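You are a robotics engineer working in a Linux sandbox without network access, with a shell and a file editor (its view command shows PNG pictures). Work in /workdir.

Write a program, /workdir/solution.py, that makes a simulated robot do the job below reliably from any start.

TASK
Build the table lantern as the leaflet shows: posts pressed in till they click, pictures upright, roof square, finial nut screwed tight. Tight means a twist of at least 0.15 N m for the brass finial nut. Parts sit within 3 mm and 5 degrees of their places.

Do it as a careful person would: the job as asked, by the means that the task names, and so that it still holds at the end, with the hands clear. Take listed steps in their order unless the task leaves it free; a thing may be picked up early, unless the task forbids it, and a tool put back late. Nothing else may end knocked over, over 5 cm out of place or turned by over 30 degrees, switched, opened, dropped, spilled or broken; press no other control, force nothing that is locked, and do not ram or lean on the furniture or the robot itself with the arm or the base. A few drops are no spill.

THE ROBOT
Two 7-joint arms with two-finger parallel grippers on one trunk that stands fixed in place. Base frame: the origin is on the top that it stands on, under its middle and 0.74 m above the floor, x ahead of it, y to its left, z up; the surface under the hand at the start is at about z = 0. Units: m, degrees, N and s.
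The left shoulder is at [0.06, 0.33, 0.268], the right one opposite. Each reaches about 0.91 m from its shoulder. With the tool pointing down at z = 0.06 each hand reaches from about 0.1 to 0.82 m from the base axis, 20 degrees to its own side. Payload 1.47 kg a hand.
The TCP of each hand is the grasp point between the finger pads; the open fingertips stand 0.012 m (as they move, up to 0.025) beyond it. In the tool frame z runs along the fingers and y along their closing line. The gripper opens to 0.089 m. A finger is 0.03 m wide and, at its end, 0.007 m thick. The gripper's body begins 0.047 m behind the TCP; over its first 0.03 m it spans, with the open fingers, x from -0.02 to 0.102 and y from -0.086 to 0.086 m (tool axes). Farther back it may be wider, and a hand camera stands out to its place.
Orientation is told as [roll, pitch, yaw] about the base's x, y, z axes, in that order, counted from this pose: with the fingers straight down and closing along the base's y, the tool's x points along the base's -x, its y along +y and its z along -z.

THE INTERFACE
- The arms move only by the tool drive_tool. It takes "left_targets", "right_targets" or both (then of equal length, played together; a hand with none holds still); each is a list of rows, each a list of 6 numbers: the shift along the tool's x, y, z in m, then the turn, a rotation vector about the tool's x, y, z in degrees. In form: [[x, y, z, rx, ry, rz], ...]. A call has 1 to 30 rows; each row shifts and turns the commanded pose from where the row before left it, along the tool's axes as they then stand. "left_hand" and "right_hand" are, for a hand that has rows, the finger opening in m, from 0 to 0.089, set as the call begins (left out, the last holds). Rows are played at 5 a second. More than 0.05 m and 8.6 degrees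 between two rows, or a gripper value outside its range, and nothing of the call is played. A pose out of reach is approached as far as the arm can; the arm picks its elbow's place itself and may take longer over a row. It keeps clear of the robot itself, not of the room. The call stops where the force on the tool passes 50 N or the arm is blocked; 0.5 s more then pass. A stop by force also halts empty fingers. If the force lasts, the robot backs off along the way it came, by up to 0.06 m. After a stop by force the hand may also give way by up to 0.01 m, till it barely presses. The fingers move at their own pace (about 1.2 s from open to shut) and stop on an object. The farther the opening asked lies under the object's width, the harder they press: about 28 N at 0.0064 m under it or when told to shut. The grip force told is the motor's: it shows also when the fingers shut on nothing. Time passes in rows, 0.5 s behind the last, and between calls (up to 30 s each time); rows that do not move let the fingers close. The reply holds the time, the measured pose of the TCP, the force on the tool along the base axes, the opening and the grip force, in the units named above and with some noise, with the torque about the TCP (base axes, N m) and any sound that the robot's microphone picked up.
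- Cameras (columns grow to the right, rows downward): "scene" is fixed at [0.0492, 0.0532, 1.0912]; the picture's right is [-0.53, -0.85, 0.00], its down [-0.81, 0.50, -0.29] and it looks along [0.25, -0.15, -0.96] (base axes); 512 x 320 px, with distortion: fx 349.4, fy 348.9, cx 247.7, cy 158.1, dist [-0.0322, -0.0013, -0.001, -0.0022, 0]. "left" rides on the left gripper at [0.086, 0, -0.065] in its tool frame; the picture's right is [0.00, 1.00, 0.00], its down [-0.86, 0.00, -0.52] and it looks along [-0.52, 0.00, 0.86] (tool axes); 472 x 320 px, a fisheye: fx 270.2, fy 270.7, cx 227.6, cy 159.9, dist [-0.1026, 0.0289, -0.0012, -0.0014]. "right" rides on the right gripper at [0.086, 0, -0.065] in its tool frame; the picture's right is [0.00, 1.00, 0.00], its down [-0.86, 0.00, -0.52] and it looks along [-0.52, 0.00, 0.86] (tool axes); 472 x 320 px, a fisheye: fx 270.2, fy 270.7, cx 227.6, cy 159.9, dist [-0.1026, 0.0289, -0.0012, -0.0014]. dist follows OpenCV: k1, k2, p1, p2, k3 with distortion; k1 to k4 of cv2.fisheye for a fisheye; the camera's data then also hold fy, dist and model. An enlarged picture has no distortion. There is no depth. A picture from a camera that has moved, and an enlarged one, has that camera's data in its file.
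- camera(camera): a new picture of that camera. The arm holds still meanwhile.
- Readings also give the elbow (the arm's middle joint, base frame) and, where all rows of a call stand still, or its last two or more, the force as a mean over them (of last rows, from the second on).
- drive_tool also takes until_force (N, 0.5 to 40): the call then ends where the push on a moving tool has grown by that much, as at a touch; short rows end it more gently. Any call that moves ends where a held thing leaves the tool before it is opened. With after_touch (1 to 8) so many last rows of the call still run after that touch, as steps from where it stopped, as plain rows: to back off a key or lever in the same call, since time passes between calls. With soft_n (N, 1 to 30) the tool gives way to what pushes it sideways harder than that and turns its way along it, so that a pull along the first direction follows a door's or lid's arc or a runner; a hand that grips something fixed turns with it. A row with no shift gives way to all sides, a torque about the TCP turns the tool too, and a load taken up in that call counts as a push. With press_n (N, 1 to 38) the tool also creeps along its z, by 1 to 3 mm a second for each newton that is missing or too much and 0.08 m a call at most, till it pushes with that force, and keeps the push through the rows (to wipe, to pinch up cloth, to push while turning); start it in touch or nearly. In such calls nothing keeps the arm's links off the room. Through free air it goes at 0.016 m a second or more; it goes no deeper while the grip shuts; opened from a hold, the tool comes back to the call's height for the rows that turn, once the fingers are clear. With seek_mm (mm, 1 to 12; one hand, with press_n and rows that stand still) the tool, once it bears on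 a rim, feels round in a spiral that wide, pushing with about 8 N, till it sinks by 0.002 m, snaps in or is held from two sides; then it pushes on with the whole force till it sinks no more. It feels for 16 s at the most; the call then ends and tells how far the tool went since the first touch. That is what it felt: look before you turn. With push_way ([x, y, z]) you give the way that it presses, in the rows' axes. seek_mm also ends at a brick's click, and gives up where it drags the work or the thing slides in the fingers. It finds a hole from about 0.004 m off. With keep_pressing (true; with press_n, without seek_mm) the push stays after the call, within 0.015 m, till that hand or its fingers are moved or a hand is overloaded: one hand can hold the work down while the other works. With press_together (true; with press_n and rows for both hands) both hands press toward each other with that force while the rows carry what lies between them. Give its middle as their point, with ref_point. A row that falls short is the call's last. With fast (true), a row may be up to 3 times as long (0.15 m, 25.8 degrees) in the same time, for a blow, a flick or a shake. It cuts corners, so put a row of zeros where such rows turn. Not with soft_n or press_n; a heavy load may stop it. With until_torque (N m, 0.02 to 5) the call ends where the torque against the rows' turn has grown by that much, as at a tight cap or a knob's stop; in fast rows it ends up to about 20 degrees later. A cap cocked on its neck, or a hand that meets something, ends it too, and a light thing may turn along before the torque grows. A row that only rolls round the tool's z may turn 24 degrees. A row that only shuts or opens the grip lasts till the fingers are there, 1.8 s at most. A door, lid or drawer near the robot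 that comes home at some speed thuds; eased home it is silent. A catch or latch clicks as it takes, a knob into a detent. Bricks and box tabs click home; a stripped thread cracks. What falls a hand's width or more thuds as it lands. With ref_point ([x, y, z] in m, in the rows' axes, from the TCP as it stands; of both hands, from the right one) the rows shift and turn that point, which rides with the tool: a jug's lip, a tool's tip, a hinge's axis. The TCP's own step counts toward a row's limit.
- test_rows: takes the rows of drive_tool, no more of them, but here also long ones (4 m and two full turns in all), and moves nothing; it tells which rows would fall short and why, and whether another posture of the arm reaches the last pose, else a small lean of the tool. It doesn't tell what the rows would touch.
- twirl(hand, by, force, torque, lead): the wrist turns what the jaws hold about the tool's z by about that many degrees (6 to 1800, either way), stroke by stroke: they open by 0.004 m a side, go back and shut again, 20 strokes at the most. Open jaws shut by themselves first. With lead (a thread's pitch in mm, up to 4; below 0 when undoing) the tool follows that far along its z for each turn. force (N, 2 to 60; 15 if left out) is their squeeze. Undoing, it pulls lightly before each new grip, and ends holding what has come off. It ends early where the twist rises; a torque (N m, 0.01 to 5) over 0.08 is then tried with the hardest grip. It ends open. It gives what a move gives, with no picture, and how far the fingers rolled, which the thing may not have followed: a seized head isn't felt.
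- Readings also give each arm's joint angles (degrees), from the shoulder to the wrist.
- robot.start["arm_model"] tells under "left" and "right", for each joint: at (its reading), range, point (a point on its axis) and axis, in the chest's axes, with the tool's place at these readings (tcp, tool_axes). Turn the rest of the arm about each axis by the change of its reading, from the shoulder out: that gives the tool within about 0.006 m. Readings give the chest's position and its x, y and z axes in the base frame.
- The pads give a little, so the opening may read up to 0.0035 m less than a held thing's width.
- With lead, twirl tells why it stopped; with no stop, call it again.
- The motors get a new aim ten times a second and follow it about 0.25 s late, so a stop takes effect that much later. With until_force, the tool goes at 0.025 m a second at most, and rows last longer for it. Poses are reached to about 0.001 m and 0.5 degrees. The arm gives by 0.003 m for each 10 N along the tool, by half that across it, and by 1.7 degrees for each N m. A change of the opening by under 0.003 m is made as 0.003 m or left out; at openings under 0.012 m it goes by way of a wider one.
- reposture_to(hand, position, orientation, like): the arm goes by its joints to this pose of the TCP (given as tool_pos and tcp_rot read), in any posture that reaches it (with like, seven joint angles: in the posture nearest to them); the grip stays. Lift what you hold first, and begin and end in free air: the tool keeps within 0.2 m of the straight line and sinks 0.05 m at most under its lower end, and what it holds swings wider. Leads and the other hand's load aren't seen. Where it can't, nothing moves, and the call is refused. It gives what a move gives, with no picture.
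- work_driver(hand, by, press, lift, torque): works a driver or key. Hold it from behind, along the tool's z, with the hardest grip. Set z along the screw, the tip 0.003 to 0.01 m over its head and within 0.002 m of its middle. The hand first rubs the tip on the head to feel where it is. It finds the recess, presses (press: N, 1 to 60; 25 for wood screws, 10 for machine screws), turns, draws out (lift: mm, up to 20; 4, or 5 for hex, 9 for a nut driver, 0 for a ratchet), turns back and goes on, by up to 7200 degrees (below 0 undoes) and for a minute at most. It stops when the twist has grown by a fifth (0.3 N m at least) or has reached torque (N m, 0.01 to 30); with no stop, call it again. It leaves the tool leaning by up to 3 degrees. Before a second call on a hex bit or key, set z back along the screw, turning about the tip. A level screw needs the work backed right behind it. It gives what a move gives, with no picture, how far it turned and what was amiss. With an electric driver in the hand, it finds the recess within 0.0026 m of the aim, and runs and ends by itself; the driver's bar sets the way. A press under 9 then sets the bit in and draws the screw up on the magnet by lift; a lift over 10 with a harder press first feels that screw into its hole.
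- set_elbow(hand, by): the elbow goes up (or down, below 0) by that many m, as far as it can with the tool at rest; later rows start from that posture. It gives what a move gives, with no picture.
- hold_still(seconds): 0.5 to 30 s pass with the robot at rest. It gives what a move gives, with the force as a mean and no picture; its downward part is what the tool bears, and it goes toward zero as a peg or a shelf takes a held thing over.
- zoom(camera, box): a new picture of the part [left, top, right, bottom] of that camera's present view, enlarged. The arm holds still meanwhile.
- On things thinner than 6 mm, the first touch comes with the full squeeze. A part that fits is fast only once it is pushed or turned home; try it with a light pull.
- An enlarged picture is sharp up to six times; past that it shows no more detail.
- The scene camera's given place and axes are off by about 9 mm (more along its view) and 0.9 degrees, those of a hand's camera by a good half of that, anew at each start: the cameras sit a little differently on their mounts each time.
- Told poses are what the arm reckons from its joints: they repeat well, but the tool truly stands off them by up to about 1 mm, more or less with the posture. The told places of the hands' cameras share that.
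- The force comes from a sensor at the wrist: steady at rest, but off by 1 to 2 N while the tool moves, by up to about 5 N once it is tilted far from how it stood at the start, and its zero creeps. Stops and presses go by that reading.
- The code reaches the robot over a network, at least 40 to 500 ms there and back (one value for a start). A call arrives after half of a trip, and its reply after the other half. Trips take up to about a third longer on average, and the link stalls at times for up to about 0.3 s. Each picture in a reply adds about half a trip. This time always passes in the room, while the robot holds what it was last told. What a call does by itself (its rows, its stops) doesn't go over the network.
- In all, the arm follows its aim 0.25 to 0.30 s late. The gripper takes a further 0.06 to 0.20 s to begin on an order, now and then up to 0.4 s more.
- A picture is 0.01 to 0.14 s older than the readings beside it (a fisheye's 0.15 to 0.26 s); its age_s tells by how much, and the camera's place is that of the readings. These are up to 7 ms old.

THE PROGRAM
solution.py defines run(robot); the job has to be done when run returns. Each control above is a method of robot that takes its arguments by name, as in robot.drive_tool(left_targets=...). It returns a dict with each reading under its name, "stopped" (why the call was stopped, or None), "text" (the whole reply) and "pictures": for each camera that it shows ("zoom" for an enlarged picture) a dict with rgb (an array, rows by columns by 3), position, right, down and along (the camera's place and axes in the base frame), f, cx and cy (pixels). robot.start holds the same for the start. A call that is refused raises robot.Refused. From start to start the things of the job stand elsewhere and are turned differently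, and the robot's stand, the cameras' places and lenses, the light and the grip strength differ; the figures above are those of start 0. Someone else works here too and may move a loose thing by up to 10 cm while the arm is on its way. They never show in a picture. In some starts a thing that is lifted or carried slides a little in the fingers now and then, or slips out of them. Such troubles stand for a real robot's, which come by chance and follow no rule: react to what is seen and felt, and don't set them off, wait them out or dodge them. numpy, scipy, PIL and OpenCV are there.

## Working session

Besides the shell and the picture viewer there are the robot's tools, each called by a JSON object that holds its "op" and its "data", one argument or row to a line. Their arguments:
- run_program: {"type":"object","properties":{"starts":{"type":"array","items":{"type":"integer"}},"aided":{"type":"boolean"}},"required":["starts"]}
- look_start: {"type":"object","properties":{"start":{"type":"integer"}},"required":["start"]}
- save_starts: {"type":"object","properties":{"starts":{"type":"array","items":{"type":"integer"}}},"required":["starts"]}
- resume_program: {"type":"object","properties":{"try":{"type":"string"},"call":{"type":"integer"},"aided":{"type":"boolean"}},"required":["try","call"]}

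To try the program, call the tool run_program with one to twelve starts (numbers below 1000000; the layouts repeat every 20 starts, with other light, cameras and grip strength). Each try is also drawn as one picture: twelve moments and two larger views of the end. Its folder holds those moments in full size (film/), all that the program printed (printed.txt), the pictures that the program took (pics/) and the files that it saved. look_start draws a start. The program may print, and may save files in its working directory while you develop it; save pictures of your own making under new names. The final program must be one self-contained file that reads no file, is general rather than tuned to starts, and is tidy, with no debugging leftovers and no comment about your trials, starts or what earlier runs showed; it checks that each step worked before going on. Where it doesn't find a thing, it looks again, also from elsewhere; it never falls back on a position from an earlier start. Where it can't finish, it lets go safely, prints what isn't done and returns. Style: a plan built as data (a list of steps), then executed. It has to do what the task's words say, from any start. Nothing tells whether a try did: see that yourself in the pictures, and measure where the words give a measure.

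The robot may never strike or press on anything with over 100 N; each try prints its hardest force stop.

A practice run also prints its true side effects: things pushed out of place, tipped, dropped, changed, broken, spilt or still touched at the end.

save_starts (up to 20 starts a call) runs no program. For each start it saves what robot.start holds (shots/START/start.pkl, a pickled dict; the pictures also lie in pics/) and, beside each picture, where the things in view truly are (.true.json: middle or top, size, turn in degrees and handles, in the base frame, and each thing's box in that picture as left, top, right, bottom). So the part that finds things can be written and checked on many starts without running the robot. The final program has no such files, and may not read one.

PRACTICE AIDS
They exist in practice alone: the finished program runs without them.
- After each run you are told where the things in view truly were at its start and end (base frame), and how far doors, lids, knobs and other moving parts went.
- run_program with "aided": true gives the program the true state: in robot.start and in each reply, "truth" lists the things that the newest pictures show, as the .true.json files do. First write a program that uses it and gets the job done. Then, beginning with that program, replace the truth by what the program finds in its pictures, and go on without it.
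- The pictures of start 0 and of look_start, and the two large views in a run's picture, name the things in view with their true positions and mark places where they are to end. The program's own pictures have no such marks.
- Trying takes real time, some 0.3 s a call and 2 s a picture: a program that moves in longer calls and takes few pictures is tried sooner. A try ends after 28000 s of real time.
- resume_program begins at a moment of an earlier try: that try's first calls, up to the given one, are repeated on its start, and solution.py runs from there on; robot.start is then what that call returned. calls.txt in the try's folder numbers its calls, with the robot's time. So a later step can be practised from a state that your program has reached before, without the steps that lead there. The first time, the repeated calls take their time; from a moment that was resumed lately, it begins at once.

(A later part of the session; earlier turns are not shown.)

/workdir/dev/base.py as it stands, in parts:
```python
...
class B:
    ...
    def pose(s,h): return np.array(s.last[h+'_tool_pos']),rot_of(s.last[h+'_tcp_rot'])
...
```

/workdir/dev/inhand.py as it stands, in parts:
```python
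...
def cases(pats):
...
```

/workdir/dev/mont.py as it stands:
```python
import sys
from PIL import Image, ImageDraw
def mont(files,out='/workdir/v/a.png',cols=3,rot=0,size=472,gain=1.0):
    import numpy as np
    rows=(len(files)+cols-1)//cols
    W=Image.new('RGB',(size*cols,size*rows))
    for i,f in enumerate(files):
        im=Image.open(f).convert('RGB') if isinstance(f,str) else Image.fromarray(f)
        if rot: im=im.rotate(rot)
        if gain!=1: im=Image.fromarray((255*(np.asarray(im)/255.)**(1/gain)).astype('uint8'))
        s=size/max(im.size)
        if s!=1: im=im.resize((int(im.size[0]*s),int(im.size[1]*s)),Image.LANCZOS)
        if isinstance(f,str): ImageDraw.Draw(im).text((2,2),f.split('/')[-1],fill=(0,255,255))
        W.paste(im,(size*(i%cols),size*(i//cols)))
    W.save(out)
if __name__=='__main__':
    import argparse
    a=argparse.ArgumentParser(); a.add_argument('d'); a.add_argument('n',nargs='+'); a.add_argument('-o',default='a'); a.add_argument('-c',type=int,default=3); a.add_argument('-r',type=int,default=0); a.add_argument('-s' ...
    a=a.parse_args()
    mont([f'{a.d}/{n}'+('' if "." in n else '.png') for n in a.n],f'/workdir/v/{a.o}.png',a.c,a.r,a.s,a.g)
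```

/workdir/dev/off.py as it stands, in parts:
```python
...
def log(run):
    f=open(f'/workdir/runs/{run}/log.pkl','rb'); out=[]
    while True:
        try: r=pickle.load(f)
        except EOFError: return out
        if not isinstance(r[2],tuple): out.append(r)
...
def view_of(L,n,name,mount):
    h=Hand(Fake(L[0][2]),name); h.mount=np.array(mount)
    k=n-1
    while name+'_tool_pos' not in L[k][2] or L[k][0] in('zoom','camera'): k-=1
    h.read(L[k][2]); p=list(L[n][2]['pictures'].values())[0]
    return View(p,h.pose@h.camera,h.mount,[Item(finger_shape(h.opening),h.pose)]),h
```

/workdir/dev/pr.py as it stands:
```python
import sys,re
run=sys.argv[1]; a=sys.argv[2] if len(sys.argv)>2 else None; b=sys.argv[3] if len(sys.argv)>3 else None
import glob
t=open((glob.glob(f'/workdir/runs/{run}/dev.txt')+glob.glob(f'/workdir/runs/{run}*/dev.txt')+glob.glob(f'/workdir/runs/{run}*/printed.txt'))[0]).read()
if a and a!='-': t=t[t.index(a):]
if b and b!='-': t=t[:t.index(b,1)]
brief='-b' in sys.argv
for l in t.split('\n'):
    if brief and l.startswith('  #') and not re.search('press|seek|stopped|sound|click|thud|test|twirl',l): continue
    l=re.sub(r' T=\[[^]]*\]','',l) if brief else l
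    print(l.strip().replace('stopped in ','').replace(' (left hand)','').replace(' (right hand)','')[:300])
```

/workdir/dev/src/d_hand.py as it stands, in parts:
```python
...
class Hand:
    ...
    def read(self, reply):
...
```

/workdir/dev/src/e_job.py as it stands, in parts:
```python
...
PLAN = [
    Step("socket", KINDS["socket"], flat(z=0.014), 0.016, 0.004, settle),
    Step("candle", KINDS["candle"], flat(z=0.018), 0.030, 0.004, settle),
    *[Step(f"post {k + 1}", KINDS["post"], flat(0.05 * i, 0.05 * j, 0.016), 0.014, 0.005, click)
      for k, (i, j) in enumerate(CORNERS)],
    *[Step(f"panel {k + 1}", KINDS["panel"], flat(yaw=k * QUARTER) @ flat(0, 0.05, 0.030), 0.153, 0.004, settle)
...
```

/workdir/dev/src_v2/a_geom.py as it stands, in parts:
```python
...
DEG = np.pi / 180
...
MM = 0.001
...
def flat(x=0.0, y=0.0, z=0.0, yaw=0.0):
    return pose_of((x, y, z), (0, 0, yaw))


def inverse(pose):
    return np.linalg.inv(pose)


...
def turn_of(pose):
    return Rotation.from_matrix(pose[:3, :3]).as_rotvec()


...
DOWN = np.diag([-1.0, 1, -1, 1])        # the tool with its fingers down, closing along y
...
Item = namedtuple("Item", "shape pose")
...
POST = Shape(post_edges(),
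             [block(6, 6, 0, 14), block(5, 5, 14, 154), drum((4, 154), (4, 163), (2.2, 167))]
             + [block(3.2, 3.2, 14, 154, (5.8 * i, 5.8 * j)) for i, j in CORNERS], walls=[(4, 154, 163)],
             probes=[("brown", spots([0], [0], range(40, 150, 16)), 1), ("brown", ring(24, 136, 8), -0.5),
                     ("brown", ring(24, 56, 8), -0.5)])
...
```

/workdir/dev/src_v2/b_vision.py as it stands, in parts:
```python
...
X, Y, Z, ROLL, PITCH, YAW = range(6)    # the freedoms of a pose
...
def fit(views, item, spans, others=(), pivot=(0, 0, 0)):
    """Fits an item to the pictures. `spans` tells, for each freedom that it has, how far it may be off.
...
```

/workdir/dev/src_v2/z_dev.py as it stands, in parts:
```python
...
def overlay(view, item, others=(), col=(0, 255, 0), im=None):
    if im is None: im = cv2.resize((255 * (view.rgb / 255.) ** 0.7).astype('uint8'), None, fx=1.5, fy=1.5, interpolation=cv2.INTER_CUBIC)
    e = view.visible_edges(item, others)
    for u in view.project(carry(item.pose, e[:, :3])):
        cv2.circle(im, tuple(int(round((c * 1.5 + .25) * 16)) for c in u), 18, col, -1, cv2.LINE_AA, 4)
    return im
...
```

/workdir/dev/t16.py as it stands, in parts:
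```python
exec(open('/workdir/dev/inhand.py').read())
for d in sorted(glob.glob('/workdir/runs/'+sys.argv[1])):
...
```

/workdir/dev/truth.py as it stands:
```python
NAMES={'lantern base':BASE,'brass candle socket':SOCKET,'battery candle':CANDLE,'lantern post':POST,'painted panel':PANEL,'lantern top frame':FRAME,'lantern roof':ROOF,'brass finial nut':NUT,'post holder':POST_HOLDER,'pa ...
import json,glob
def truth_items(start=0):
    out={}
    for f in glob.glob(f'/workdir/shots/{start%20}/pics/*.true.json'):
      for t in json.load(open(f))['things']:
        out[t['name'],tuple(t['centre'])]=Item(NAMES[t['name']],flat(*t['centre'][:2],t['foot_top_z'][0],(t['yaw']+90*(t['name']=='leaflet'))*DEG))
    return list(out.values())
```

```bash
cd /workdir; python3 dev/pr.py 020_start0 "STEP finial" | head -42 | cut -c1-300
```

```text
STEP finial nut
#247 509s drive r2 right_hand=0.05 p=[309.3,-114.4,311.8] r=[0.0,0.2,-139.4] F=[-0.5,0.0,0.1] T=[0.01,-0.08,-0.02] o=50.3 g=0.0 J=[22,-31,14,130,8,79,-7]
#248 test: right hand would fall short: row 6, 7, 8, 9, 10 (row 6: the arm would meet the other arm; short by 0.01 m and 1.0 degrees; another posture of the arm reaches the last pose)
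#249 test: right hand would fall short: row 6, 7, 8, 9, 10 (row 6: the arm would meet the other arm; short by 0.004 m and 0.0 degrees; another posture of the arm reaches the last pose)
chose right [212.0 210.6 28.0 | [0. 0.] yaw -75.0] polar [  0.56 149.3 ] room 72.3
#251 515s drive r20 right_hand=0.05 p=[211.3,209.9,104.9] r=[0.1,-0.1,-74.9] F=[-0.5,0.0,0.1] T=[0.0,-0.07,0.0] o=50.3 g=0.0 J=[46,29,32,104,-19,52,-18]
fit 252 NUT [209.5 209.9 0.0 | [0. 0.] yaw 0.0] d=[-2.5 -0.6  0. ] [0. 0. 0.] score 0.88 n 75
#253 517s drive r3  p=[209.0,209.2,65.1] r=[0.1,-0.1,-74.9] F=[-0.5,0.0,0.4] T=[-0.01,-0.07,-0.01] o=50.3 g=0.1 J=[48,33,30,106,-22,48,-16]
#254 519s drive r2 until_force=6 p=[208.8,209.6,28.1] r=[0.1,-0.1,-74.9] F=[-0.7,-0.1,0.0] T=[0.01,-0.11,-0.01] o=50.3 g=0.1 J=[49,37,28,106,-24,43,-14]
#255 521s drive r2 right_hand=0.0 p=[208.9,209.5,28.0] r=[0.1,-0.1,-74.9] F=[-0.4,0.0,0.2] T=[0.01,-0.1,-0.01] o=26.1 g=27.8 J=[49,37,28,106,-24,43,-14]
#256 522s drive r4  p=[209.3,209.4,58.1] r=[0.1,-0.1,-74.9] F=[-0.5,0.1,-0.9] T=[-0.03,-0.09,-0.01] o=26.1 g=27.6 J=[48,33,30,106,-22,47,-16]
#257 525s drive r23  p=[245.1,159.5,300.6] r=[-0.1,0.4,-80.6] F=[-0.7,0.2,-0.4] T=[-0.04,-0.1,-0.01] o=0.0 g=19.4 J=[38,10,34,95,-6,77,-26] heard: thud / row 11: the held thing left the tool; the commanded pose is now the measured one
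finial nut: the right hand did not get where it was sent
=== state r257 at call 257
#258 528s hold_ r0 seconds=1.5 p=[245.5,159.3,300.6] r=[-0.1,0.3,-80.8] F=[-0.5,0.1,0.0] T=[-0.01,-0.08,-0.02] o=0.0 g=21.4 J=[38,10,34,95,-6,77,-26]
#259 534s drive r29  p=[270.9,-583.0,380.8] r=[-0.1,0.0,159.9] F=[-0.3,0.2,0.2] T=[-0.03,-0.06,-0.02] o=0.0 g=21.5 J=[-22,-30,-20,118,-10,91,-19]
#260 540s drive r28 right_hand=0.089 p=[370.0,-156.0,409.0] r=[0.0,19.8,-14.7] F=[-0.5,-0.1,0.1] T=[0.0,-0.08,-0.02] o=88.9 g=0.1 J=[36,-9,-13,96,10,109,-140]
#262 545s drive r16 right_hand=0.089 p=[267.8,-429.4,409.0] r=[-0.2,19.9,-108.4] F=[-0.6,0.4,0.0] T=[-0.06,-0.09,-0.04] o=88.9 g=0.1 J=[-2,-47,-24,123,3,102,-90]
#264 548s drive r13 right_hand=0.089 p=[314.9,-214.2,409.4] r=[0.1,19.9,-178.9] F=[-0.6,0.0,0.4] T=[-0.01,-0.07,-0.01] o=88.9 g=0.0 J=[-23,-62,24,132,24,87,-5]
#266 552s drive r12 right_hand=0.089 p=[415.2,-473.8,409.0] r=[0.1,20.1,-168.5] F=[-0.7,0.2,0.0] T=[-0.03,-0.08,-0.03] o=88.9 g=0.2 J=[-30,-30,0,121,14,74,-43]
#268 554s drive r6  p=[272.2,-583.0,379.9] r=[-0.1,0.1,163.7] F=[-0.4,0.3,0.0] T=[-0.04,-0.07,-0.01] o=88.9 g=0.1 J=[-44,-28,-4,118,-2,90,-32]
#269 560s drive l24 left_hand=0.089 p=[359.5,35.5,410.1] r=[-0.1,19.7,0.9] F=[0.2,0.0,-0.1] T=[0.0,0.03,0.0] o=88.9 g=0.1 J=[15,4,23,81,11,110,-138]
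#271 564s drive l14 left_hand=0.089 p=[263.5,302.1,409.3] r=[0.0,20.1,78.8] F=[-0.1,-0.5,-0.2] T=[0.07,0.01,0.01] o=88.9 g=0.1 J=[-16,-45,0,125,19,109,-112]
#273 568s drive l15 left_hand=0.089 p=[298.4,0.3,409.3] r=[-0.2,20.2,164.3] F=[0.2,-0.1,0.0] T=[0.0,0.03,0.01] o=88.9 g=0.0 J=[-38,-68,46,112,50,97,-5]
#275 571s drive l10 left_hand=0.089 p=[341.4,237.2,409.8] r=[0.1,20.3,155.8] F=[0.2,-0.2,0.1] T=[0.01,0.03,0.01] o=88.9 g=0.0 J=[-39,-60,24,130,36,91,-42]
find BASE+SOCK+CAND+POST+PANE+FRAM+ROOF 1 1.38 [312.2 -114.0 0.0 | [0. 0.] yaw -141.8] moved 3
find LEAFLET 1 1.68 [655.7 -100.1 0.0 | [0. 0.] yaw -0.5] moved 6
find PANEL_HOLDER 1 0.76 [325.5 -303.9 0.0 | [0. 0.] yaw -91.4] moved 0
find POST_HOLDER 1 0.93 [385.0 171.3 0.0 | [0. 0.] yaw 101.5] moved 1
find NUT 1 1.49 [62.4 180.9 0.0 | [0. 0.] yaw 0.0] moved 184
#277 584s drive l11  p=[272.4,582.7,379.0] r=[0.4,-0.1,-136.0] F=[0.0,0.2,0.2] T=[-0.03,0.0,0.0] o=88.9 g=0.0 J=[-78,-30,20,118,10,91,-17]
#278 586s drive r2 right_hand=0.05 p=[272.2,-583.0,379.9] r=[-0.1,0.1,163.7] F=[-0.7,0.2,0.3] T=[-0.02,-0.1,-0.01] o=49.9 g=0.1 J=[-44,-28,-4,118,-2,90,-32]
#279 test: right hand would fall short: row 7, 8, 9 (row 7: the arm would meet the other arm; short by 0.102 m and 12.0 degrees; no clear posture reaches the last pose from here; it does with the tool turned by [14.0, -4.0, 0.0] degrees about the base axes)
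#280 test: right hand would fall short: row 7, 8, 9 (row 7: the arm would meet the other arm; short by 0.11 m and 14.0 degrees; another posture of the arm reaches the last pose)
#281 test: right hand would fall short: row 7, 8, 9 (row 7: the arm would meet the other arm; short by 0.087 m and 9.0 degrees; no clear posture reaches the last pose from here; it does with the tool turned by [14.0, 4.0, 0.0] degrees about the base axes)
#282 test: right hand would fall short: row 7, 8, 9 (row 7: the arm would meet the other arm; short by 0.11 m and 15.0 degrees; another posture of the arm reaches the last pose)
#283 test: right hand would fall short: row 7, 8, 9 (row 7: the arm would meet the other arm; short by 0.069 m and 6.0 degrees; no clear posture reaches the last pose from here; it does with the tool turned by [15.0, 0.0, 0.0] degrees about the base axes)
#284 test: right hand would fall short: row 7, 8, 9 (row 7: the arm would meet the other arm; short by 0.105 m and 16.0 degrees; another posture of the arm reaches the last pose)
#285 test: right hand would fall short: row 7, 8, 9 (row 7: the arm would meet the other arm; short by 0.068 m and 6.0 degrees; no clear posture reaches the last pose from here; it does with the tool turned by [13.0, 8.0, 0.0] degrees about the base axes)
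#286 test: right hand would fall short: row 7, 8, 9 (row 7: the arm would meet the other arm; short by 0.057 m and 10.0 degrees; another posture of the arm reaches the last pose)
#287 test: right hand would fall short: row 7, 8, 9 (row 7: the arm would meet the other arm; short by 0.077 m and 5.0 degrees; another posture of the arm reaches the last pose)
#288 test: right hand would fall short: row 7, 8, 9 (row 7: the arm would meet the other arm; short by 0.068 m and 12.0 degrees; another posture of the arm reaches the last pose)Traceback (most recent call last):
  File "/workdir/dev/pr.py", line 11, in <module>
    print(l.strip().replace('stopped in ','').replace(' (left hand)','').replace(' (right hand)','')[:300])
    ~~~~~^^^^^^^^^^^^^^^^^^^^^^^^^^^^^^^^^^^^^^^^^^^^^^^^^^^^^^^^^^^^^^^^^^^^^^^^^^^^^^^^^^^^^^^^^^^^^^^^^^
BrokenPipeError: [Errno 32] Broken pipe
```

```bash
cd /workdir; python3 dev/stats.py 020_start3 020_start17; python3 dev/pr.py 020_start3 "STEP post 4" 2>/dev/null | head -40 | cut -c1-260
```

```text
== 020_start3
socket    l 5(8) !the socket is not where it was l 91 99 L89 taps2>-0.6 98
candle    l 76 91 SL(-1.4,2.4,0.0,0.0) L94 taps2>-1.3 83
post 1    l 76 89 SL(2.0,-5.4,0.0,0.0) L69 taps20>5.8 !t 1: the post 1 does not go in 85 SL(0.4,2.2,0.0,0.0) L68 taps2>-10.1 91
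post 2    l 83 95 SL(-2.2,0.7,0.0,0.0) L73 taps2>-13.6 83
post 3    l 77 89 SL(0.6,13.1,0.0,0.0) L82 taps2>-27.7 84
post 4    l 89 80 SL(2.6,-5.6,0.0,0.0) L62 taps16>14.9 !t 4: the post 4 does not go in 46(4) SL(-2.0,9.8,-2.4,-0.0) L65 taps8>-76.0 !ost 4: the post does not click 37 L63(3) taps1>-20.9 !t 4: the post 4 does not go in 37 L63 taps1>-20.2 !t 4: the post 4 does not go in 24 L61 taps1>-20.7 !t 4: the post 4 does not go in !, top frame, roof, finial nut. taps1>-20.3
== 020_start17
socket    r 84 79 L97 taps2>0.0 79
candle    r 77 84 SL(-0.4,1.3,0.0,0.0) L79 taps2>-0.2 90
post 1    r 81 66 L76 taps2>-13.7 93
post 2    r 80 73 L74 taps3>-9.0 87
post 3    r 82 77 L79 taps2>-3.6 80
post 4    r 77 69 L71 taps2>-14.0 85
panel 1   r 87 83 L87 taps2>-0.1 93
panel 2   r 90 80 L79 taps2>0.1 68
panel 3   r 87 78 L79 taps2>0.1 56
panel 4   r 91(3) 72 L85 taps2>0.1 43 !l 4 does not show on its seat.
top frame r 95 99 L82 taps2>-0.2 96
roof      r 91 33 L7(6) !he lantern is not where it was 28 L14(3) !he lantern is not where it was 29(3) L13(6) !he lantern is not where it was 37 L26(5) !he lantern is not where it was 28 L7(5) !he lantern is not where it was !s. Not done: roof, finial nut. taps1>1.8
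STEP post 4
chose left [495.1 264.1 142.0 | [0. 0.] yaw 170.0] polar [  0.44 178.6 ] room 68.2
#179 421s drive l19 left_hand=0.04 p=[494.9,264.4,250.5] r=[0.3,0.1,169.8] F=[0.5,-0.6,0.5] T=[0.09,0.08,-0.02] o=40.0 g=0.0 J=[15,-7,-6,120,0,66,-1]
fit 180 POST [496.8 264.1 8.0 | [0. 0.] yaw 79.5] d=[ 0.3 -1.7  0. ] [ 0.   0.  -0.4] score 0.89 n 107
#181 423s drive l3  p=[497.3,264.1,210.0] r=[0.3,0.1,169.8] F=[0.5,-0.5,0.5] T=[0.06,0.07,-0.01] o=40.0 g=0.0 J=[14,-4,-6,125,0,59,-2]
#182 427s drive l4 until_force=6 p=[497.0,264.3,141.6] r=[0.3,0.1,169.8] F=[0.8,-0.5,0.2] T=[0.08,0.1,-0.01] o=40.0 g=0.1 J=[14,1,-6,131,0,48,-2]
#183 429s drive l2 left_hand=0.0 p=[497.2,264.2,142.0] r=[-0.1,-0.2,169.8] F=[0.6,-0.8,0.5] T=[0.06,0.06,-0.01] o=18.1 g=27.8 J=[14,1,-6,130,0,48,-2]
#184 430s drive l4  p=[497.3,264.0,172.5] r=[-0.1,-0.1,169.8] F=[0.5,-0.8,-0.2] T=[0.12,0.07,-0.02] o=18.1 g=28.0 J=[14,-1,-6,128,0,53,-1]
#185 436s drive l24  p=[290.3,-86.0,198.4] r=[0.1,0.1,140.8] F=[0.4,-0.6,0.0] T=[0.08,0.05,-0.01] o=18.1 g=28.0 J=[38,3,24,119,-1,58,23]
fit 186 POST [292.6 -87.1 70.0 | [0.1 1.7] yaw 140.8] d=[ 1.  -0.8 13.6] [ 0.   1.6 -0. ] score 0.80 n 44
in hand moved [ 2.6 -0.4 -5.6] [0. 0. 0.]
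fit 187 BASE+SOCK+CAND+POST [283.3 -16.3 0.0 | [0. 0.] yaw -38.9] d=[-0.2 -0.6  0. ] [0.  0.  0.2] score 0.62 n 169
#188 440s drive l4  p=[288.6,-84.7,164.0] r=[0.0,0.0,140.8] F=[0.3,-0.7,0.0] T=[0.1,0.04,-0.01] o=18.1 g=27.7 J=[38,5,24,122,-3,53,24]
#189 441s drive l10 until_force=4 p=[288.8,-85.0,163.8] r=[0.0,0.0,140.8] F=[0.4,-0.5,0.8] T=[0.14,0.08,-0.02] o=18.1 g=28.2 J=[38,6,24,122,-3,53,24] row 3: FORCE
touch [0.3 0.3 19.4 | [0. 0.] yaw -0.3]
#190 442s drive l10 until_force=9 p=[289.1,-86.0,163.5] r=[0.0,0.4,140.8] F=[0.9,-0.8,0.6] T=[0.1,0.05,-0.02] o=18.1 g=27.9 J=[38,5,24,122,-3,52,24] row 3: FORCE
touch [-0.3 -1.5 19.1 | [-0.4  0. ] yaw -0.3]
#191 444s drive l2  p=[290.0,-85.1,166.2] r=[-0.2,0.0,141.3] F=[0.6,-0.5,-0.1] T=[0.06,0.08,-0.02] o=18.1 g=28.5 J=[38,6,24,122,-3,54,25]
#192 445s drive l11 until_force=4 p=[289.9,-85.5,163.5] r=[-0.3,-0.1,141.3] F=[0.4,-0.4,1.0] T=[0.12,0.07,-0.01] o=18.1 g=27.9 J=[38,6,24,122,-3,53,25] row 3: FORCE
touch [1.3 -0.7 19.1 | [ 0.1 -0.3] yaw 0.2]
#193 446s drive l2  p=[287.8,-85.0,166.5] r=[-0.2,0.0,141.3] F=[0.3,-0.6,0.0] T=[0.09,0.04,-0.01] o=18.1 g=27.9 J=[38,5,24,122,-3,54,25]
#194 448s drive l11 until_force=4 p=[287.3,-85.4,163.4] r=[-0.3,-0.1,141.3] F=[0.8,-0.5,0.5] T=[0.12,0.09,-0.01] o=18.1 g=28.2 J=[38,6,24,122,-3,53,25] row 3: FORCE
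touch [-0.2 1.4 19.0 | [ 0.1 -0.3] yaw 0.2]
#195 449s drive l2  p=[289.2,-86.7,166.8] r=[-0.2,0.0,141.3] F=[0.6,-0.5,-0.2] T=[0.06,0.08,-0.02] o=18.1 g=28.0 J=[38,6,24,121,-3,54,25]
#196 451s drive l11 until_force=4 p=[289.3,-85.9,163.1] r=[-0.3,-0.1,141.3] F=[0.4,-0.6,0.9] T=[0.14,0.09,-0.02] o=18.1 g=28.4 J=[38,6,24,122,-3,53,25] row 3: FORCE
touch [0.6 -0.5 18.7 | [ 0.1 -0.3] yaw 0.2]
#197 452s drive l2  p=[288.7,-84.9,166.1] r=[-0.2,0.0,141.3] F=[0.4,-0.8,-0.1] T=[0.13,0.05,-0.02] o=18.1 g=28.1 J=[38,5,24,122,-3,54,25]
#198 453s drive l11 until_force=4 p=[288.5,-84.9,163.3] r=[-0.3,-0.1,141.3] F=[0.6,-0.6,0.8] T=[0.13,0.08,-0.02] o=18.1 g=27.8 J=[38,6,24,122,-3,53,25] row 3: FORCE
touch [0.9 0.8 18.9 | [ 0.1 -0.3] yaw 0.2]
#199 454s drive l2  p=[287.9,-86.4,166.2] r=[-0.2,0.0,141.3] F=[0.4,-0.4,-0.1] T=[0.06,0.05,-0.01] o=18.1 g=27.9 J=[38,6,24,122,-3,54,25]
#200 456s drive l11 until_force=4 p=[288.2,-86.1,162.7] r=[-0.3,-0.1,141.3] F=[0.6,-0.6,0.1] T=[0.08,0.07,-0.01] o=18.1 g=27.9 J=[38,6,24,122,-3,53,25] row 3: FORCE
touch [-0.2 0.3 18.3 | [ 0.1 -0.3] yaw 0.2]
#201 457s drive l2  p=[291.3,-85.0,166.1] r=[-0.2,0.0,141.3] F=[0.5,-0.4,0.1] T=[0.05,0.07,-0.02] o=18.1 g=27.8 J=[38,6,24,122,-3,54,24]
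#202 459s drive l11 until_force=4 p=[290.8,-85.6,162.7] r=[-0.2,-0.1,140.8] F=[0.3,-0.6,-0.1] T=[0.09,0.04,-0.02] o=18.1 g=28.3 J=[38,6,24,122,-3,53,24] row 3: FORCE
touch [1.6 -1.4 18.3 | [ 0.1 -0.2] yaw -0.3]
#203 460s drive l2  p=[290.0,-84.3,165.6] r=[-0.2,0.0,140.8] F=[0.6,-0.5,0.0] T=[0.07,0.07,-0.02] o=18.1 g=28.0 J=[38,5,24,122,-3,53,24]
#204 462s drive l11 until_force=4 p=[290.0,-83.9,162.6] r=[-0.2,-0.1,140.8] F=[0.4,-0.4,0.4] T=[0.12,0.08,-0.01] o=18.1 g=27.2 J=[38,6,24,122,-3,53,24] row 3: FORCE
touch [2.4 0.3 18.2 | [ 0.1 -0.2] yaw -0.3]
#205 463s drive l2  p=[288.6,-83.5,165.7] r=[-0.2,0.0,140.8] F=[0.4,-0.4,-0.1] T=[0.06,0.06,-0.01] o=18.1 g=28.2 J=[38,5,24,122,-3,53,24]
#206 464s drive l11 until_force=4 p=[289.1,-83.5,162.2] r=[-0.2,-0.1,140.8] F=[0.4,-0.5,0.1] T=[0.07,0.06,-0.01] o=18.1 g=27.4 J=[38,6,24,122,-3,53,24] row 3: FORCE
```

View /workdir/runs/020_start3/film.png

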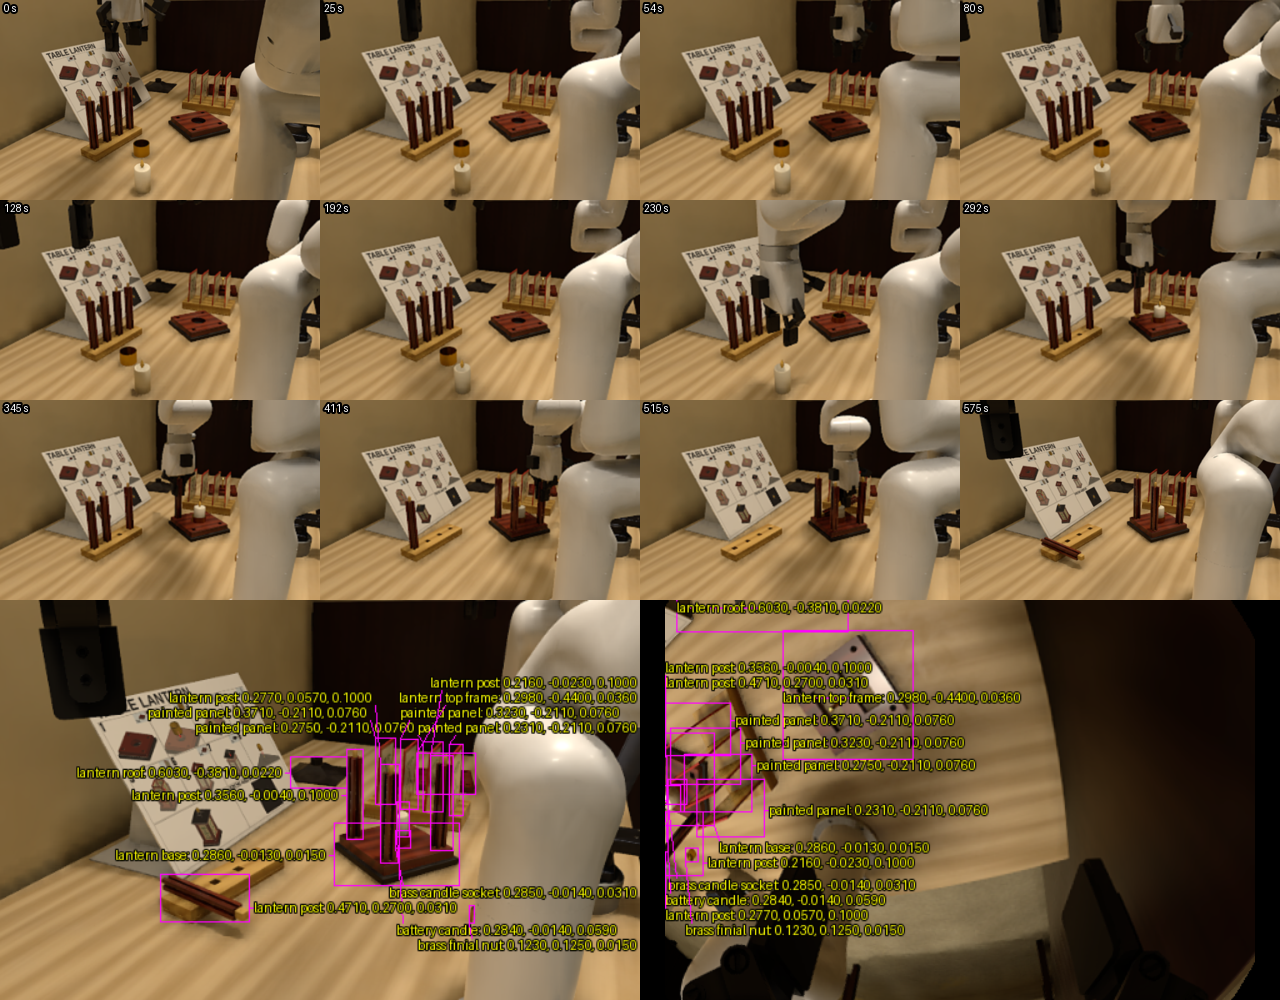

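```bash
cd /workdir; cat dev/inhand.py; cat > dev/t17.py <<'EOF'
exec(open('/workdir/dev/off.py').read())
run=sys.argv[1]; L=log(run)
for n in map(int,sys.argv[2:]):
    r=L[n][2]; print(n,L[n][0])
    for t in r.get('truth',[]):
        if 'post' in t['name'] or 'base' in t['name'] or 'roof' in t['name']: print('  ',{k:v for k,v in t.items() if k not in('box',)})
EOF
python3 dev/t17.py 020_start3 186; python3 dev/mont.py runs/020_start3/fits 186.jpg 187.jpg -c 2 -s 700; python3 dev/pr.py 020_start3 "=== state r" 2>/dev/null | grep -n "fit\|in hand" | tail -22
```

```text
"""cases of in-hand pictures and close looks from logged runs"""
exec(open('/workdir/dev/off.py').read())
import re
def cases(pats):
    for pat in pats:
      for d in sorted(glob.glob(f'/workdir/runs/{pat}')):
        run=d.split('/')[-1]; L=log(run); t=open(d+'/dev.txt').read()
        st=pickle.load(open(sorted(glob.glob(d+'/states/s*.pkl'),key=os.path.getmtime)[-1],'rb')); mounts=dict(zip(('right','left'),(h['mount'] for h in st['hands'])))
        for blk in t.split('STEP ')[1:]:
            name=blk.split('\n')[0]; step=next(s for s in PLAN if s.name==name); lines=blk.split('\n')
            k=next((i for i,l in enumerate(lines) if 'in hand moved' in l),None)
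            if k is None: continue
            n=int(lines[k-1].split()[1]); h=L[n][1]['camera']; view,hand=view_of(L,n,h,mounts[h])
            yaw=float(re.search(r'yaw (\S+)\]',lines[k-1])[1])
            zs=[float(re.search(r'p=\[.*?,.*?,(.*?)\]',lines[i-1])[1]) for i,l in enumerate(lines) if 'touch [' in l]
            if step.kind.shape is POST: zs=zs[:-1]
            yield run,step,view,hand,(zs[-1]-(step.seat[2,3]+step.kind.grip)*1e3 if zs else None),lines[k].strip(),n,L
186 zoom
   {'name': 'lantern base', 'centre': [0.284, -0.016, 0.015], 'size': [0.15, 0.15, 0.03], 'yaw': -130.0, 'tilt': 0, 'foot_top_z': [0.0, 0.03]}
   {'name': 'lantern roof', 'centre': [0.603, -0.381, 0.022], 'size': [0.15, 0.15, 0.044], 'yaw': 5.0, 'tilt': 0, 'foot_top_z': [0.0, 0.044]}
   {'name': 'lantern post', 'centre': [0.29, -0.086, 0.148], 'size': [0.018, 0.018, 0.167], 'yaw': -129.0, 'tilt': 0, 'foot_top_z': [0.064, 0.232]}
   {'name': 'lantern post', 'centre': [0.213, -0.023, 0.1], 'size': [0.018, 0.018, 0.167], 'yaw': -129.0, 'tilt': 0, 'foot_top_z': [0.016, 0.183]}
   {'name': 'lantern post', 'centre': [0.354, -0.009, 0.1], 'size': [0.018, 0.018, 0.167], 'yaw': -39.0, 'tilt': 0, 'foot_top_z': [0.016, 0.183]}
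   {'name': 'lantern post', 'centre': [0.277, 0.054, 0.1], 'size': [0.018, 0.018, 0.167], 'yaw': 141.0, 'tilt': 0, 'foot_top_z': [0.016, 0.183]}
167:fit 161 POST [277.3 53.3 16.0 | [0. 0.] yaw -38.6] d=[ 0.2 -0.6  0. ] [0.  0.  0.8] score 0.83 n 106
172:fit 164 POST [487.7 214.5 8.0 | [0. 0.] yaw 79.8] d=[-0.7 -1.3  0. ] [ 0.   0.  -0.2] score 0.77 n 107
178:fit 170 POST [214.4 -25.0 52.7 | [-0.  -0.4] yaw 50.6] d=[-1.6 -0.9 -5.1] [ 0.  -0.4  0. ] score 0.89 n 91
179:in hand moved [ 0.6 -0.4 13.1] [0. 0. 0.]
180:fit 171 BASE+SOCK+CAND+POST [283.8 -16.0 0.0 | [0. 0.] yaw -39.1] d=[-0.9  0.   0. ] [0.  0.  0.3] score 0.82 n 172
188:fit 177 POST [213.7 -23.7 16.0 | [0. 0.] yaw 50.0] d=[-0.2 -0.4  0. ] [ 0.   0.  -0.9] score 0.84 n 106
193:fit 180 POST [496.8 264.1 8.0 | [0. 0.] yaw 79.5] d=[ 0.3 -1.7  0. ] [ 0.   0.  -0.4] score 0.89 n 107
199:fit 186 POST [292.6 -87.1 70.0 | [0.1 1.7] yaw 140.8] d=[ 1.  -0.8 13.6] [ 0.   1.6 -0. ] score 0.80 n 44
200:in hand moved [ 2.6 -0.4 -5.6] [0. 0. 0.]
201:fit 187 BASE+SOCK+CAND+POST [283.3 -16.3 0.0 | [0. 0.] yaw -38.9] d=[-0.2 -0.6  0. ] [0.  0.  0.2] score 0.62 n 169
253:fit 221 POST [292.2 -86.1 55.2 | [-0.1 -2.3] yaw 51.2] d=[-3.6 -0.9 -2. ] [-0.  -2.4 -0. ] score 0.46 n 81
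254:in hand moved [-2.  -0.4  9.8] [ 0.  -2.4 -0. ]
255:fit 222 BASE+SOCK+CAND+POST [283.5 -16.9 0.0 | [0. 0.] yaw -39.2] d=[ 0.6 -0.3  0. ] [ 0.   0.  -0.3] score 0.65 n 166
279:fit 236 POST [300.5 -77.4 59.0 | [ 0.2 -4.6] yaw 50.8] d=[ 2.2 -1.9  0.2] [-0.  -2.2  0. ] score 0.37 n 78
280:in hand moved [0. 0. 0.] [ 0. -0. -0.]
281:fit 237 BASE+SOCK+CAND+POST [285.2 -14.5 0.0 | [0. 0.] yaw -38.1] d=[-0.2  2.8  0. ] [0. 0. 1.] score 0.63 n 169
289:fit 242 POST [292.0 -79.6 72.0 | [ 0.2 -2.3] yaw 142.0] d=[-0.9 -1.3 13.8] [-0.   0.3  0. ] score 0.37 n 63
290:in hand moved [0. 0. 0.] [ 0. -0. -0.]
291:fit 243 BASE+SOCK+CAND+POST [285.6 -13.7 0.0 | [0. 0.] yaw -37.5] d=[-0.2  0.9  0. ] [0.  0.  0.6] score 0.63 n 172
299:fit 248 POST [291.9 -83.9 71.4 | [-0.2 -0.8] yaw -127.4] d=[ 2.  -1.3 12.9] [0.  1.9 0. ] score 0.24 n 62
300:in hand moved [0. 0. 0.] [ 0. -0. -0.]
301:fit 249 BASE+SOCK+CAND+POST [284.7 -13.3 0.0 | [0. 0.] yaw -37.5] d=[-1.  -0.2 -0. ] [0. 0. 0.] score 0.61 n 169
```

View /workdir/v/a.png

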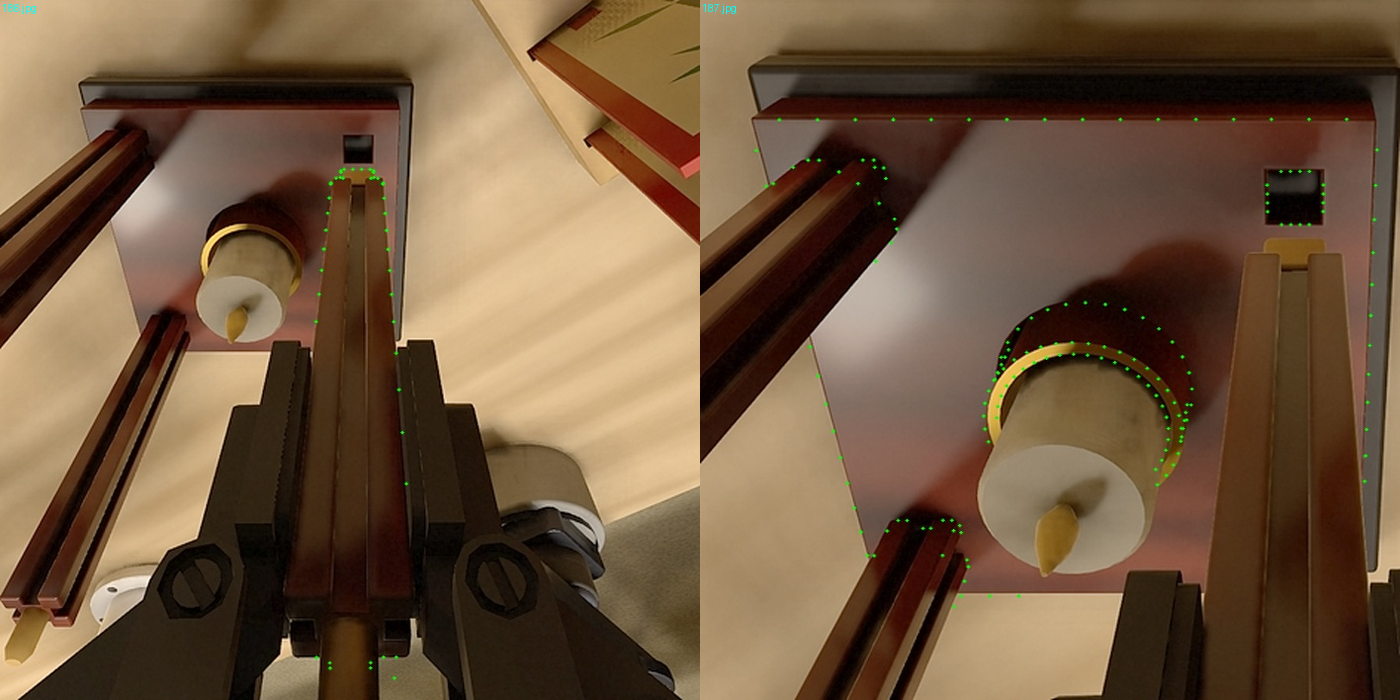

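```bash
cd /workdir; python3 dev/pr.py 020_start17 "STEP roof" 2>/dev/null | head -16 | cut -c1-260; python3 dev/pr.py 020_start17 "STEP panel 4" "STEP top" | grep "fit"; python3 dev/t17.py 020_start17 $(python3 dev/pr.py 020_start17 "STEP roof" | grep "fit" | sed -n 2p | awk '{print $2}') | grep roof
```

```text
STEP roof
chose right [431.1 -632.2 54.0 | [0. 0.] yaw 142.8] polar [  0.48 178.02] room 1269.9
#231 468s drive r24 right_hand=0.055 p=[430.2,-632.4,118.6] r=[-0.1,-0.2,143.0] F=[-0.6,-0.5,0.1] T=[0.08,-0.08,-0.01] o=54.9 g=0.0 J=[-31,10,-9,124,2,46,-4]
fit 232 ROOF [432.5 -632.4 0.0 | [0. 0.] yaw -37.0] d=[1.2 0.7 0. ] [0.  0.  0.1] score 0.91 n 100
#233 470s drive r2  p=[431.7,-632.2,78.7] r=[-0.1,-0.3,143.0] F=[-0.8,-0.6,0.4] T=[0.08,-0.11,-0.01] o=54.9 g=0.1 J=[-31,15,-8,125,3,40,-5]
#234 472s drive r2 until_force=6 p=[432.0,-632.9,53.1] r=[-0.1,-0.3,143.0] F=[-0.2,-0.4,0.3] T=[0.06,-0.03,0.0] o=54.9 g=0.1 J=[-34,18,-5,126,3,37,-4]
#235 473s drive r2 right_hand=0.0 p=[431.5,-632.8,53.1] r=[-0.1,0.2,143.0] F=[-0.4,-0.5,0.5] T=[0.08,-0.05,0.0] o=30.0 g=27.8 J=[-34,18,-5,126,3,36,-4]
#236 475s drive r4  p=[431.5,-632.4,83.3] r=[-0.1,0.2,143.0] F=[-0.7,-0.4,-1.1] T=[0.07,-0.09,-0.02] o=30.0 g=27.8 J=[-34,14,-6,126,2,40,-4]
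#237 482s drive r30  p=[162.8,-242.8,329.3] r=[-0.2,0.2,-180.0] F=[1.1,1.3,-0.4] T=[0.17,-0.19,-0.02] o=28.8 g=27.6 J=[2,-74,13,145,14,108,10] the right upper arm leant on something,up to 19 N
#238 483s drive r1  p=[162.4,-242.5,329.6] r=[0.0,0.3,-179.9] F=[1.6,-0.3,-1.3] T=[0.09,-0.15,0.05] o=28.8 g=28.5 J=[2,-74,14,145,14,108,10]
fit 239 ROOF [165.5 -241.2 282.3 | [0.  0.3] yaw -177.8] d=[-2.2 -1.3 13.7] [-0.   0.   2.1] score 0.33 n 89
in hand moved [0. 0. 0.] [0. 0. 0.]
fit 240 BASE+SOCK+CAND+POST+PANE+FRAM [248.8 -243.6 0.0 | [0. 0.] yaw 179.0] d=[-6.  0.  0.] [ 0.   0.  -0.8] score 0.07 n 44
roof: the lantern is not where it was
=== state r240 at call 240
#241 486s hold_ r0 seconds=1.5 p=[162.5,-243.0,330.0] r=[-0.2,0.3,180.0] F=[1.5,1.1,-1.3] T=[0.21,-0.17,-0.02] o=28.8 g=28.1 J=[2,-74,13,145,14,108,10]
fit 195 PANEL [422.7 -390.9 6.1 | [ 1.6 -0. ] yaw -89.9] d=[1.1 2.7 0. ] [ 1.1 -0.   0.5] score 0.91 n 162
fit 204 PANE [190.6 -244.7 218.4 | [ 0.  -0.4] yaw -90.4] d=[ 0.  -1.5  8.2] [-0.  -0.2  0. ] score 0.72 n 126
fit 205 BASE+SOCK+CAND+POST+PANE [242.0 -244.3 0.0 | [0. 0.] yaw 179.9] d=[0.3 0.1 0. ] [0. 0. 0.] score 0.85 n 425
fit 212 PANEL [192.2 -245.6 30.0 | [0. 0.] yaw 89.9] d=[-1.5 -0.2  0. ] [0. 0. 0.] score 0.43 n 44
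   {'name': 'lantern roof', 'centre': [0.176, -0.243, 0.298], 'size': [0.15, 0.15, 0.044], 'yaw': -164.0, 'tilt': 22, 'foot_top_z': [0.244, 0.352]}
```

```bash
cd /workdir; cat > dev/slides.py <<'EOF'
"""true slide of each part between grasp and in-hand look"""
exec(open('/workdir/dev/off.py').read())
import re
TN={v:k for k,v in NAMES.items()}
for pat in sys.argv[1:]:
  for d in sorted(glob.glob(f'/workdir/runs/{pat}'),key=lambda f:(f.split('/')[-1][:3],int(f.split('start')[1]))):
    run=d.split('/')[-1]; L=log(run); t=open(d+'/dev.txt').read(); out=[]
    for blk in t.split('STEP ')[1:]:
        name=blk.split('\n')[0]; step=next(s for s in PLAN if s.name==name); lines=blk.split('\n')
        k=next((i for i,l in enumerate(lines) if 'in hand moved' in l),None)
        if 'left the tool' in blk: out.append(name[:3]+':OUT')
        if k is None: continue
        n=int(lines[k-1].split()[1]); h=L[n][1]['camera']; view,hand=view_of(L,n,h,np.zeros(6))
        c=[x for x in L[n][2].get('truth',[]) if x['name']==TN[step.kind.shape] and np.hypot(*(x['centre'][:2]-hand.pose[:2,3]))<.03]
        if not c: out.append(name[:3]+':?'); continue
        c=max(c,key=lambda x:x['centre'][2])
        dz=(hand.pose[2,3]-step.kind.grip-(c['centre'][2]-c['size'][2]/2))*1e3
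        out.append(f"{name[:3]}:{dz:.0f}"+(f"/t{c['tilt']}" if c['tilt']>1 else ''))
    print(run,' '.join(out))
EOF
python3 dev/slides.py '019_*' '020_*'; grep -l "thud" runs/*/dev.txt runs/*/printed.txt
```

```text
runs/020_start0/dev.txt
runs/020_start3/dev.txtTraceback (most recent call last):
  File "/workdir/dev/slides.py", line 4, in <module>
    TN={v:k for k,v in NAMES.items()}
                       ^^^^^
NameError: name 'NAMES' is not defined
```

```bash
cd /workdir; sed -i "s/^import re$/import re; exec(open('\/workdir\/dev\/truth.py').read())/" dev/slides.py; python3 dev/slides.py '019_*' '020_*'; grep -h "thud" runs/020_start3/dev.txt | cut -c1-250
```

```text
019_start1 soc:0 can:0 pos:1 pos:2 pos:0 pos:1 pan:6 pan:-1 pan:0 pan:-1 top:5 roo:-1 fin:0
019_start5 soc:0 can:1 pos:-1 pos:0 pos:-0 pos:1 pan:-1 pan:-1 pan:-1 pan:0 top:3/t15 roo:-1 fin:-1
019_start8 soc:0 can:1 pos:-1 pos:-1 pos:0 pos:1 pan:0
019_start14 soc:-1 can:-1 pos:-1 pos:-0 pos:-0 pos:-1 pan:1 pan:0 pan:-0 pan:-1 top:2/t15 roo:0 fin:-1
019_start17 soc:1 can:-0 pos:0 pos:0 pos:-1
019_start19 soc:-0 can:1 pos:-0 pos:1 pos:-0 pos:0 pan:1 pan:0 pan:-1 pan:0 top:1 roo:-0 fin:-1
020_start0 soc:0 can:-1 pos:-1 pos:1 pos:0 pos:2 pan:-1 pan:-1 pan:4 pan:-1 top:-0 roo:2 fin:OUT
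020_start2 
020_start3 soc:-0 can:0 pos:-0 pos:0 pos:13 pos:-0
020_start4 soc:3 can:-0 pos:-1 pos:0 pos:0 pos:1 pan:0 pan:0 pan:0 pan:0 top:1 roo:-1 fin:-0
020_start6 soc:0 can:1 pos:-0 pos:0 pos:-0 pos:-0 pan:1 pan:-1 pan:-0 pan:-0 top:0 roo:-1 fin:1
020_start7 
020_start8 soc:-1 can:-0 pos:-0 pos:-0 pos:0 pos:-0 pan:-0 pan:1 pan:0 pan:0 top:4/t15 roo:0 fin:1
020_start17 soc:0 can:-1 pos:-0 pos:-0 pos:-0 pos:1 pan:0 pan:1 pan:-0 pan:-1 top:4/t15 roo:-0/t22
  #255 571s drive l2 left_hand=0.0381 p=[496.6,265.2,121.8] r=[0.1,-0.2,169.9] F=[0.2,-0.4,0.3] T=[0.05,0.04,-0.02] o=38.1 g=0.1 J=[8,4,1,132,0,45,-2] heard: thud
```

```bash
cd /workdir; cat > dev/t18.py <<'EOF'
exec(open('/workdir/dev/inhand.py').read()); exec(open('/workdir/dev/truth.py').read())
V={'old':(1,{X:2*MM,Y:1.5*MM,Z:.015,PITCH:2*DEG}),'nofing':(0,{X:2*MM,Y:1.5*MM,Z:.015,PITCH:2*DEG}),'x.4':(0,{X:.4*MM,Y:1.5*MM,Z:.015,PITCH:2*DEG}),'nop':(0,{X:.4*MM,Y:1.5*MM,Z:.015})}
print(list(V)); ims=[]
for run,step,view,hand,dz,line,n,L in cases(['019_*','020_*']):
    if step.kind.shape is not POST: continue
    c=max([x for x in L[n][2]['truth'] if x['name']=='lantern post' and np.hypot(*(x['centre'][:2]-hand.pose[:2,3]))<.03],key=lambda x:x['centre'][2])
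    sl=(hand.pose[2,3]-step.kind.grip-(c['centre'][2]-c['size'][2]/2))*1e3
    nominal=hand.pose@inverse(flat(z=step.kind.grip)@DOWN); fing=view.in_front; out=[]
    for k,(f,sp) in V.items():
        view.in_front=fing if f else []
        r=fit([view],Item(POST,nominal@flat(z=-.008)),sp,(),(0,0,step.kind.grip)); d=inverse(nominal)@r.pose
        out.append(f"{d[0,3]*1e3:5.1f} {d[1,3]*1e3:4.1f} {-d[2,3]*1e3-sl:5.1f} {turn_of(d)[1]/DEG:4.1f} {r.score*100:3.0f}")
        if k=='x.4': ims.append(overlay(view,Item(POST,r.pose)))
    print(f"{run[2:].replace('_start','_'):5} {hand.name[0]} {sl:3.0f} |",' |'.join(out))
pickle.dump(ims,open('/tmp/ims.pkl','wb'))
EOF
OMP_NUM_THREADS=1 python3 dev/t18.py
```

```text
['old', 'nofing', 'x.4', 'nop']Traceback (most recent call last):
  File "/workdir/dev/t18.py", line 11, in <module>
    r=fit([view],Item(POST,nominal@flat(z=-.008)),sp,(),(0,0,step.kind.grip)); d=inverse(nominal)@r.pose
  File "<string>", line 438, in fit
  File "<string>", line 416, in grid_search
  File "<string>", line 355, in visible_edges
  File "<string>", line 163, in samples
TypeError: 'str' object is not callable
```

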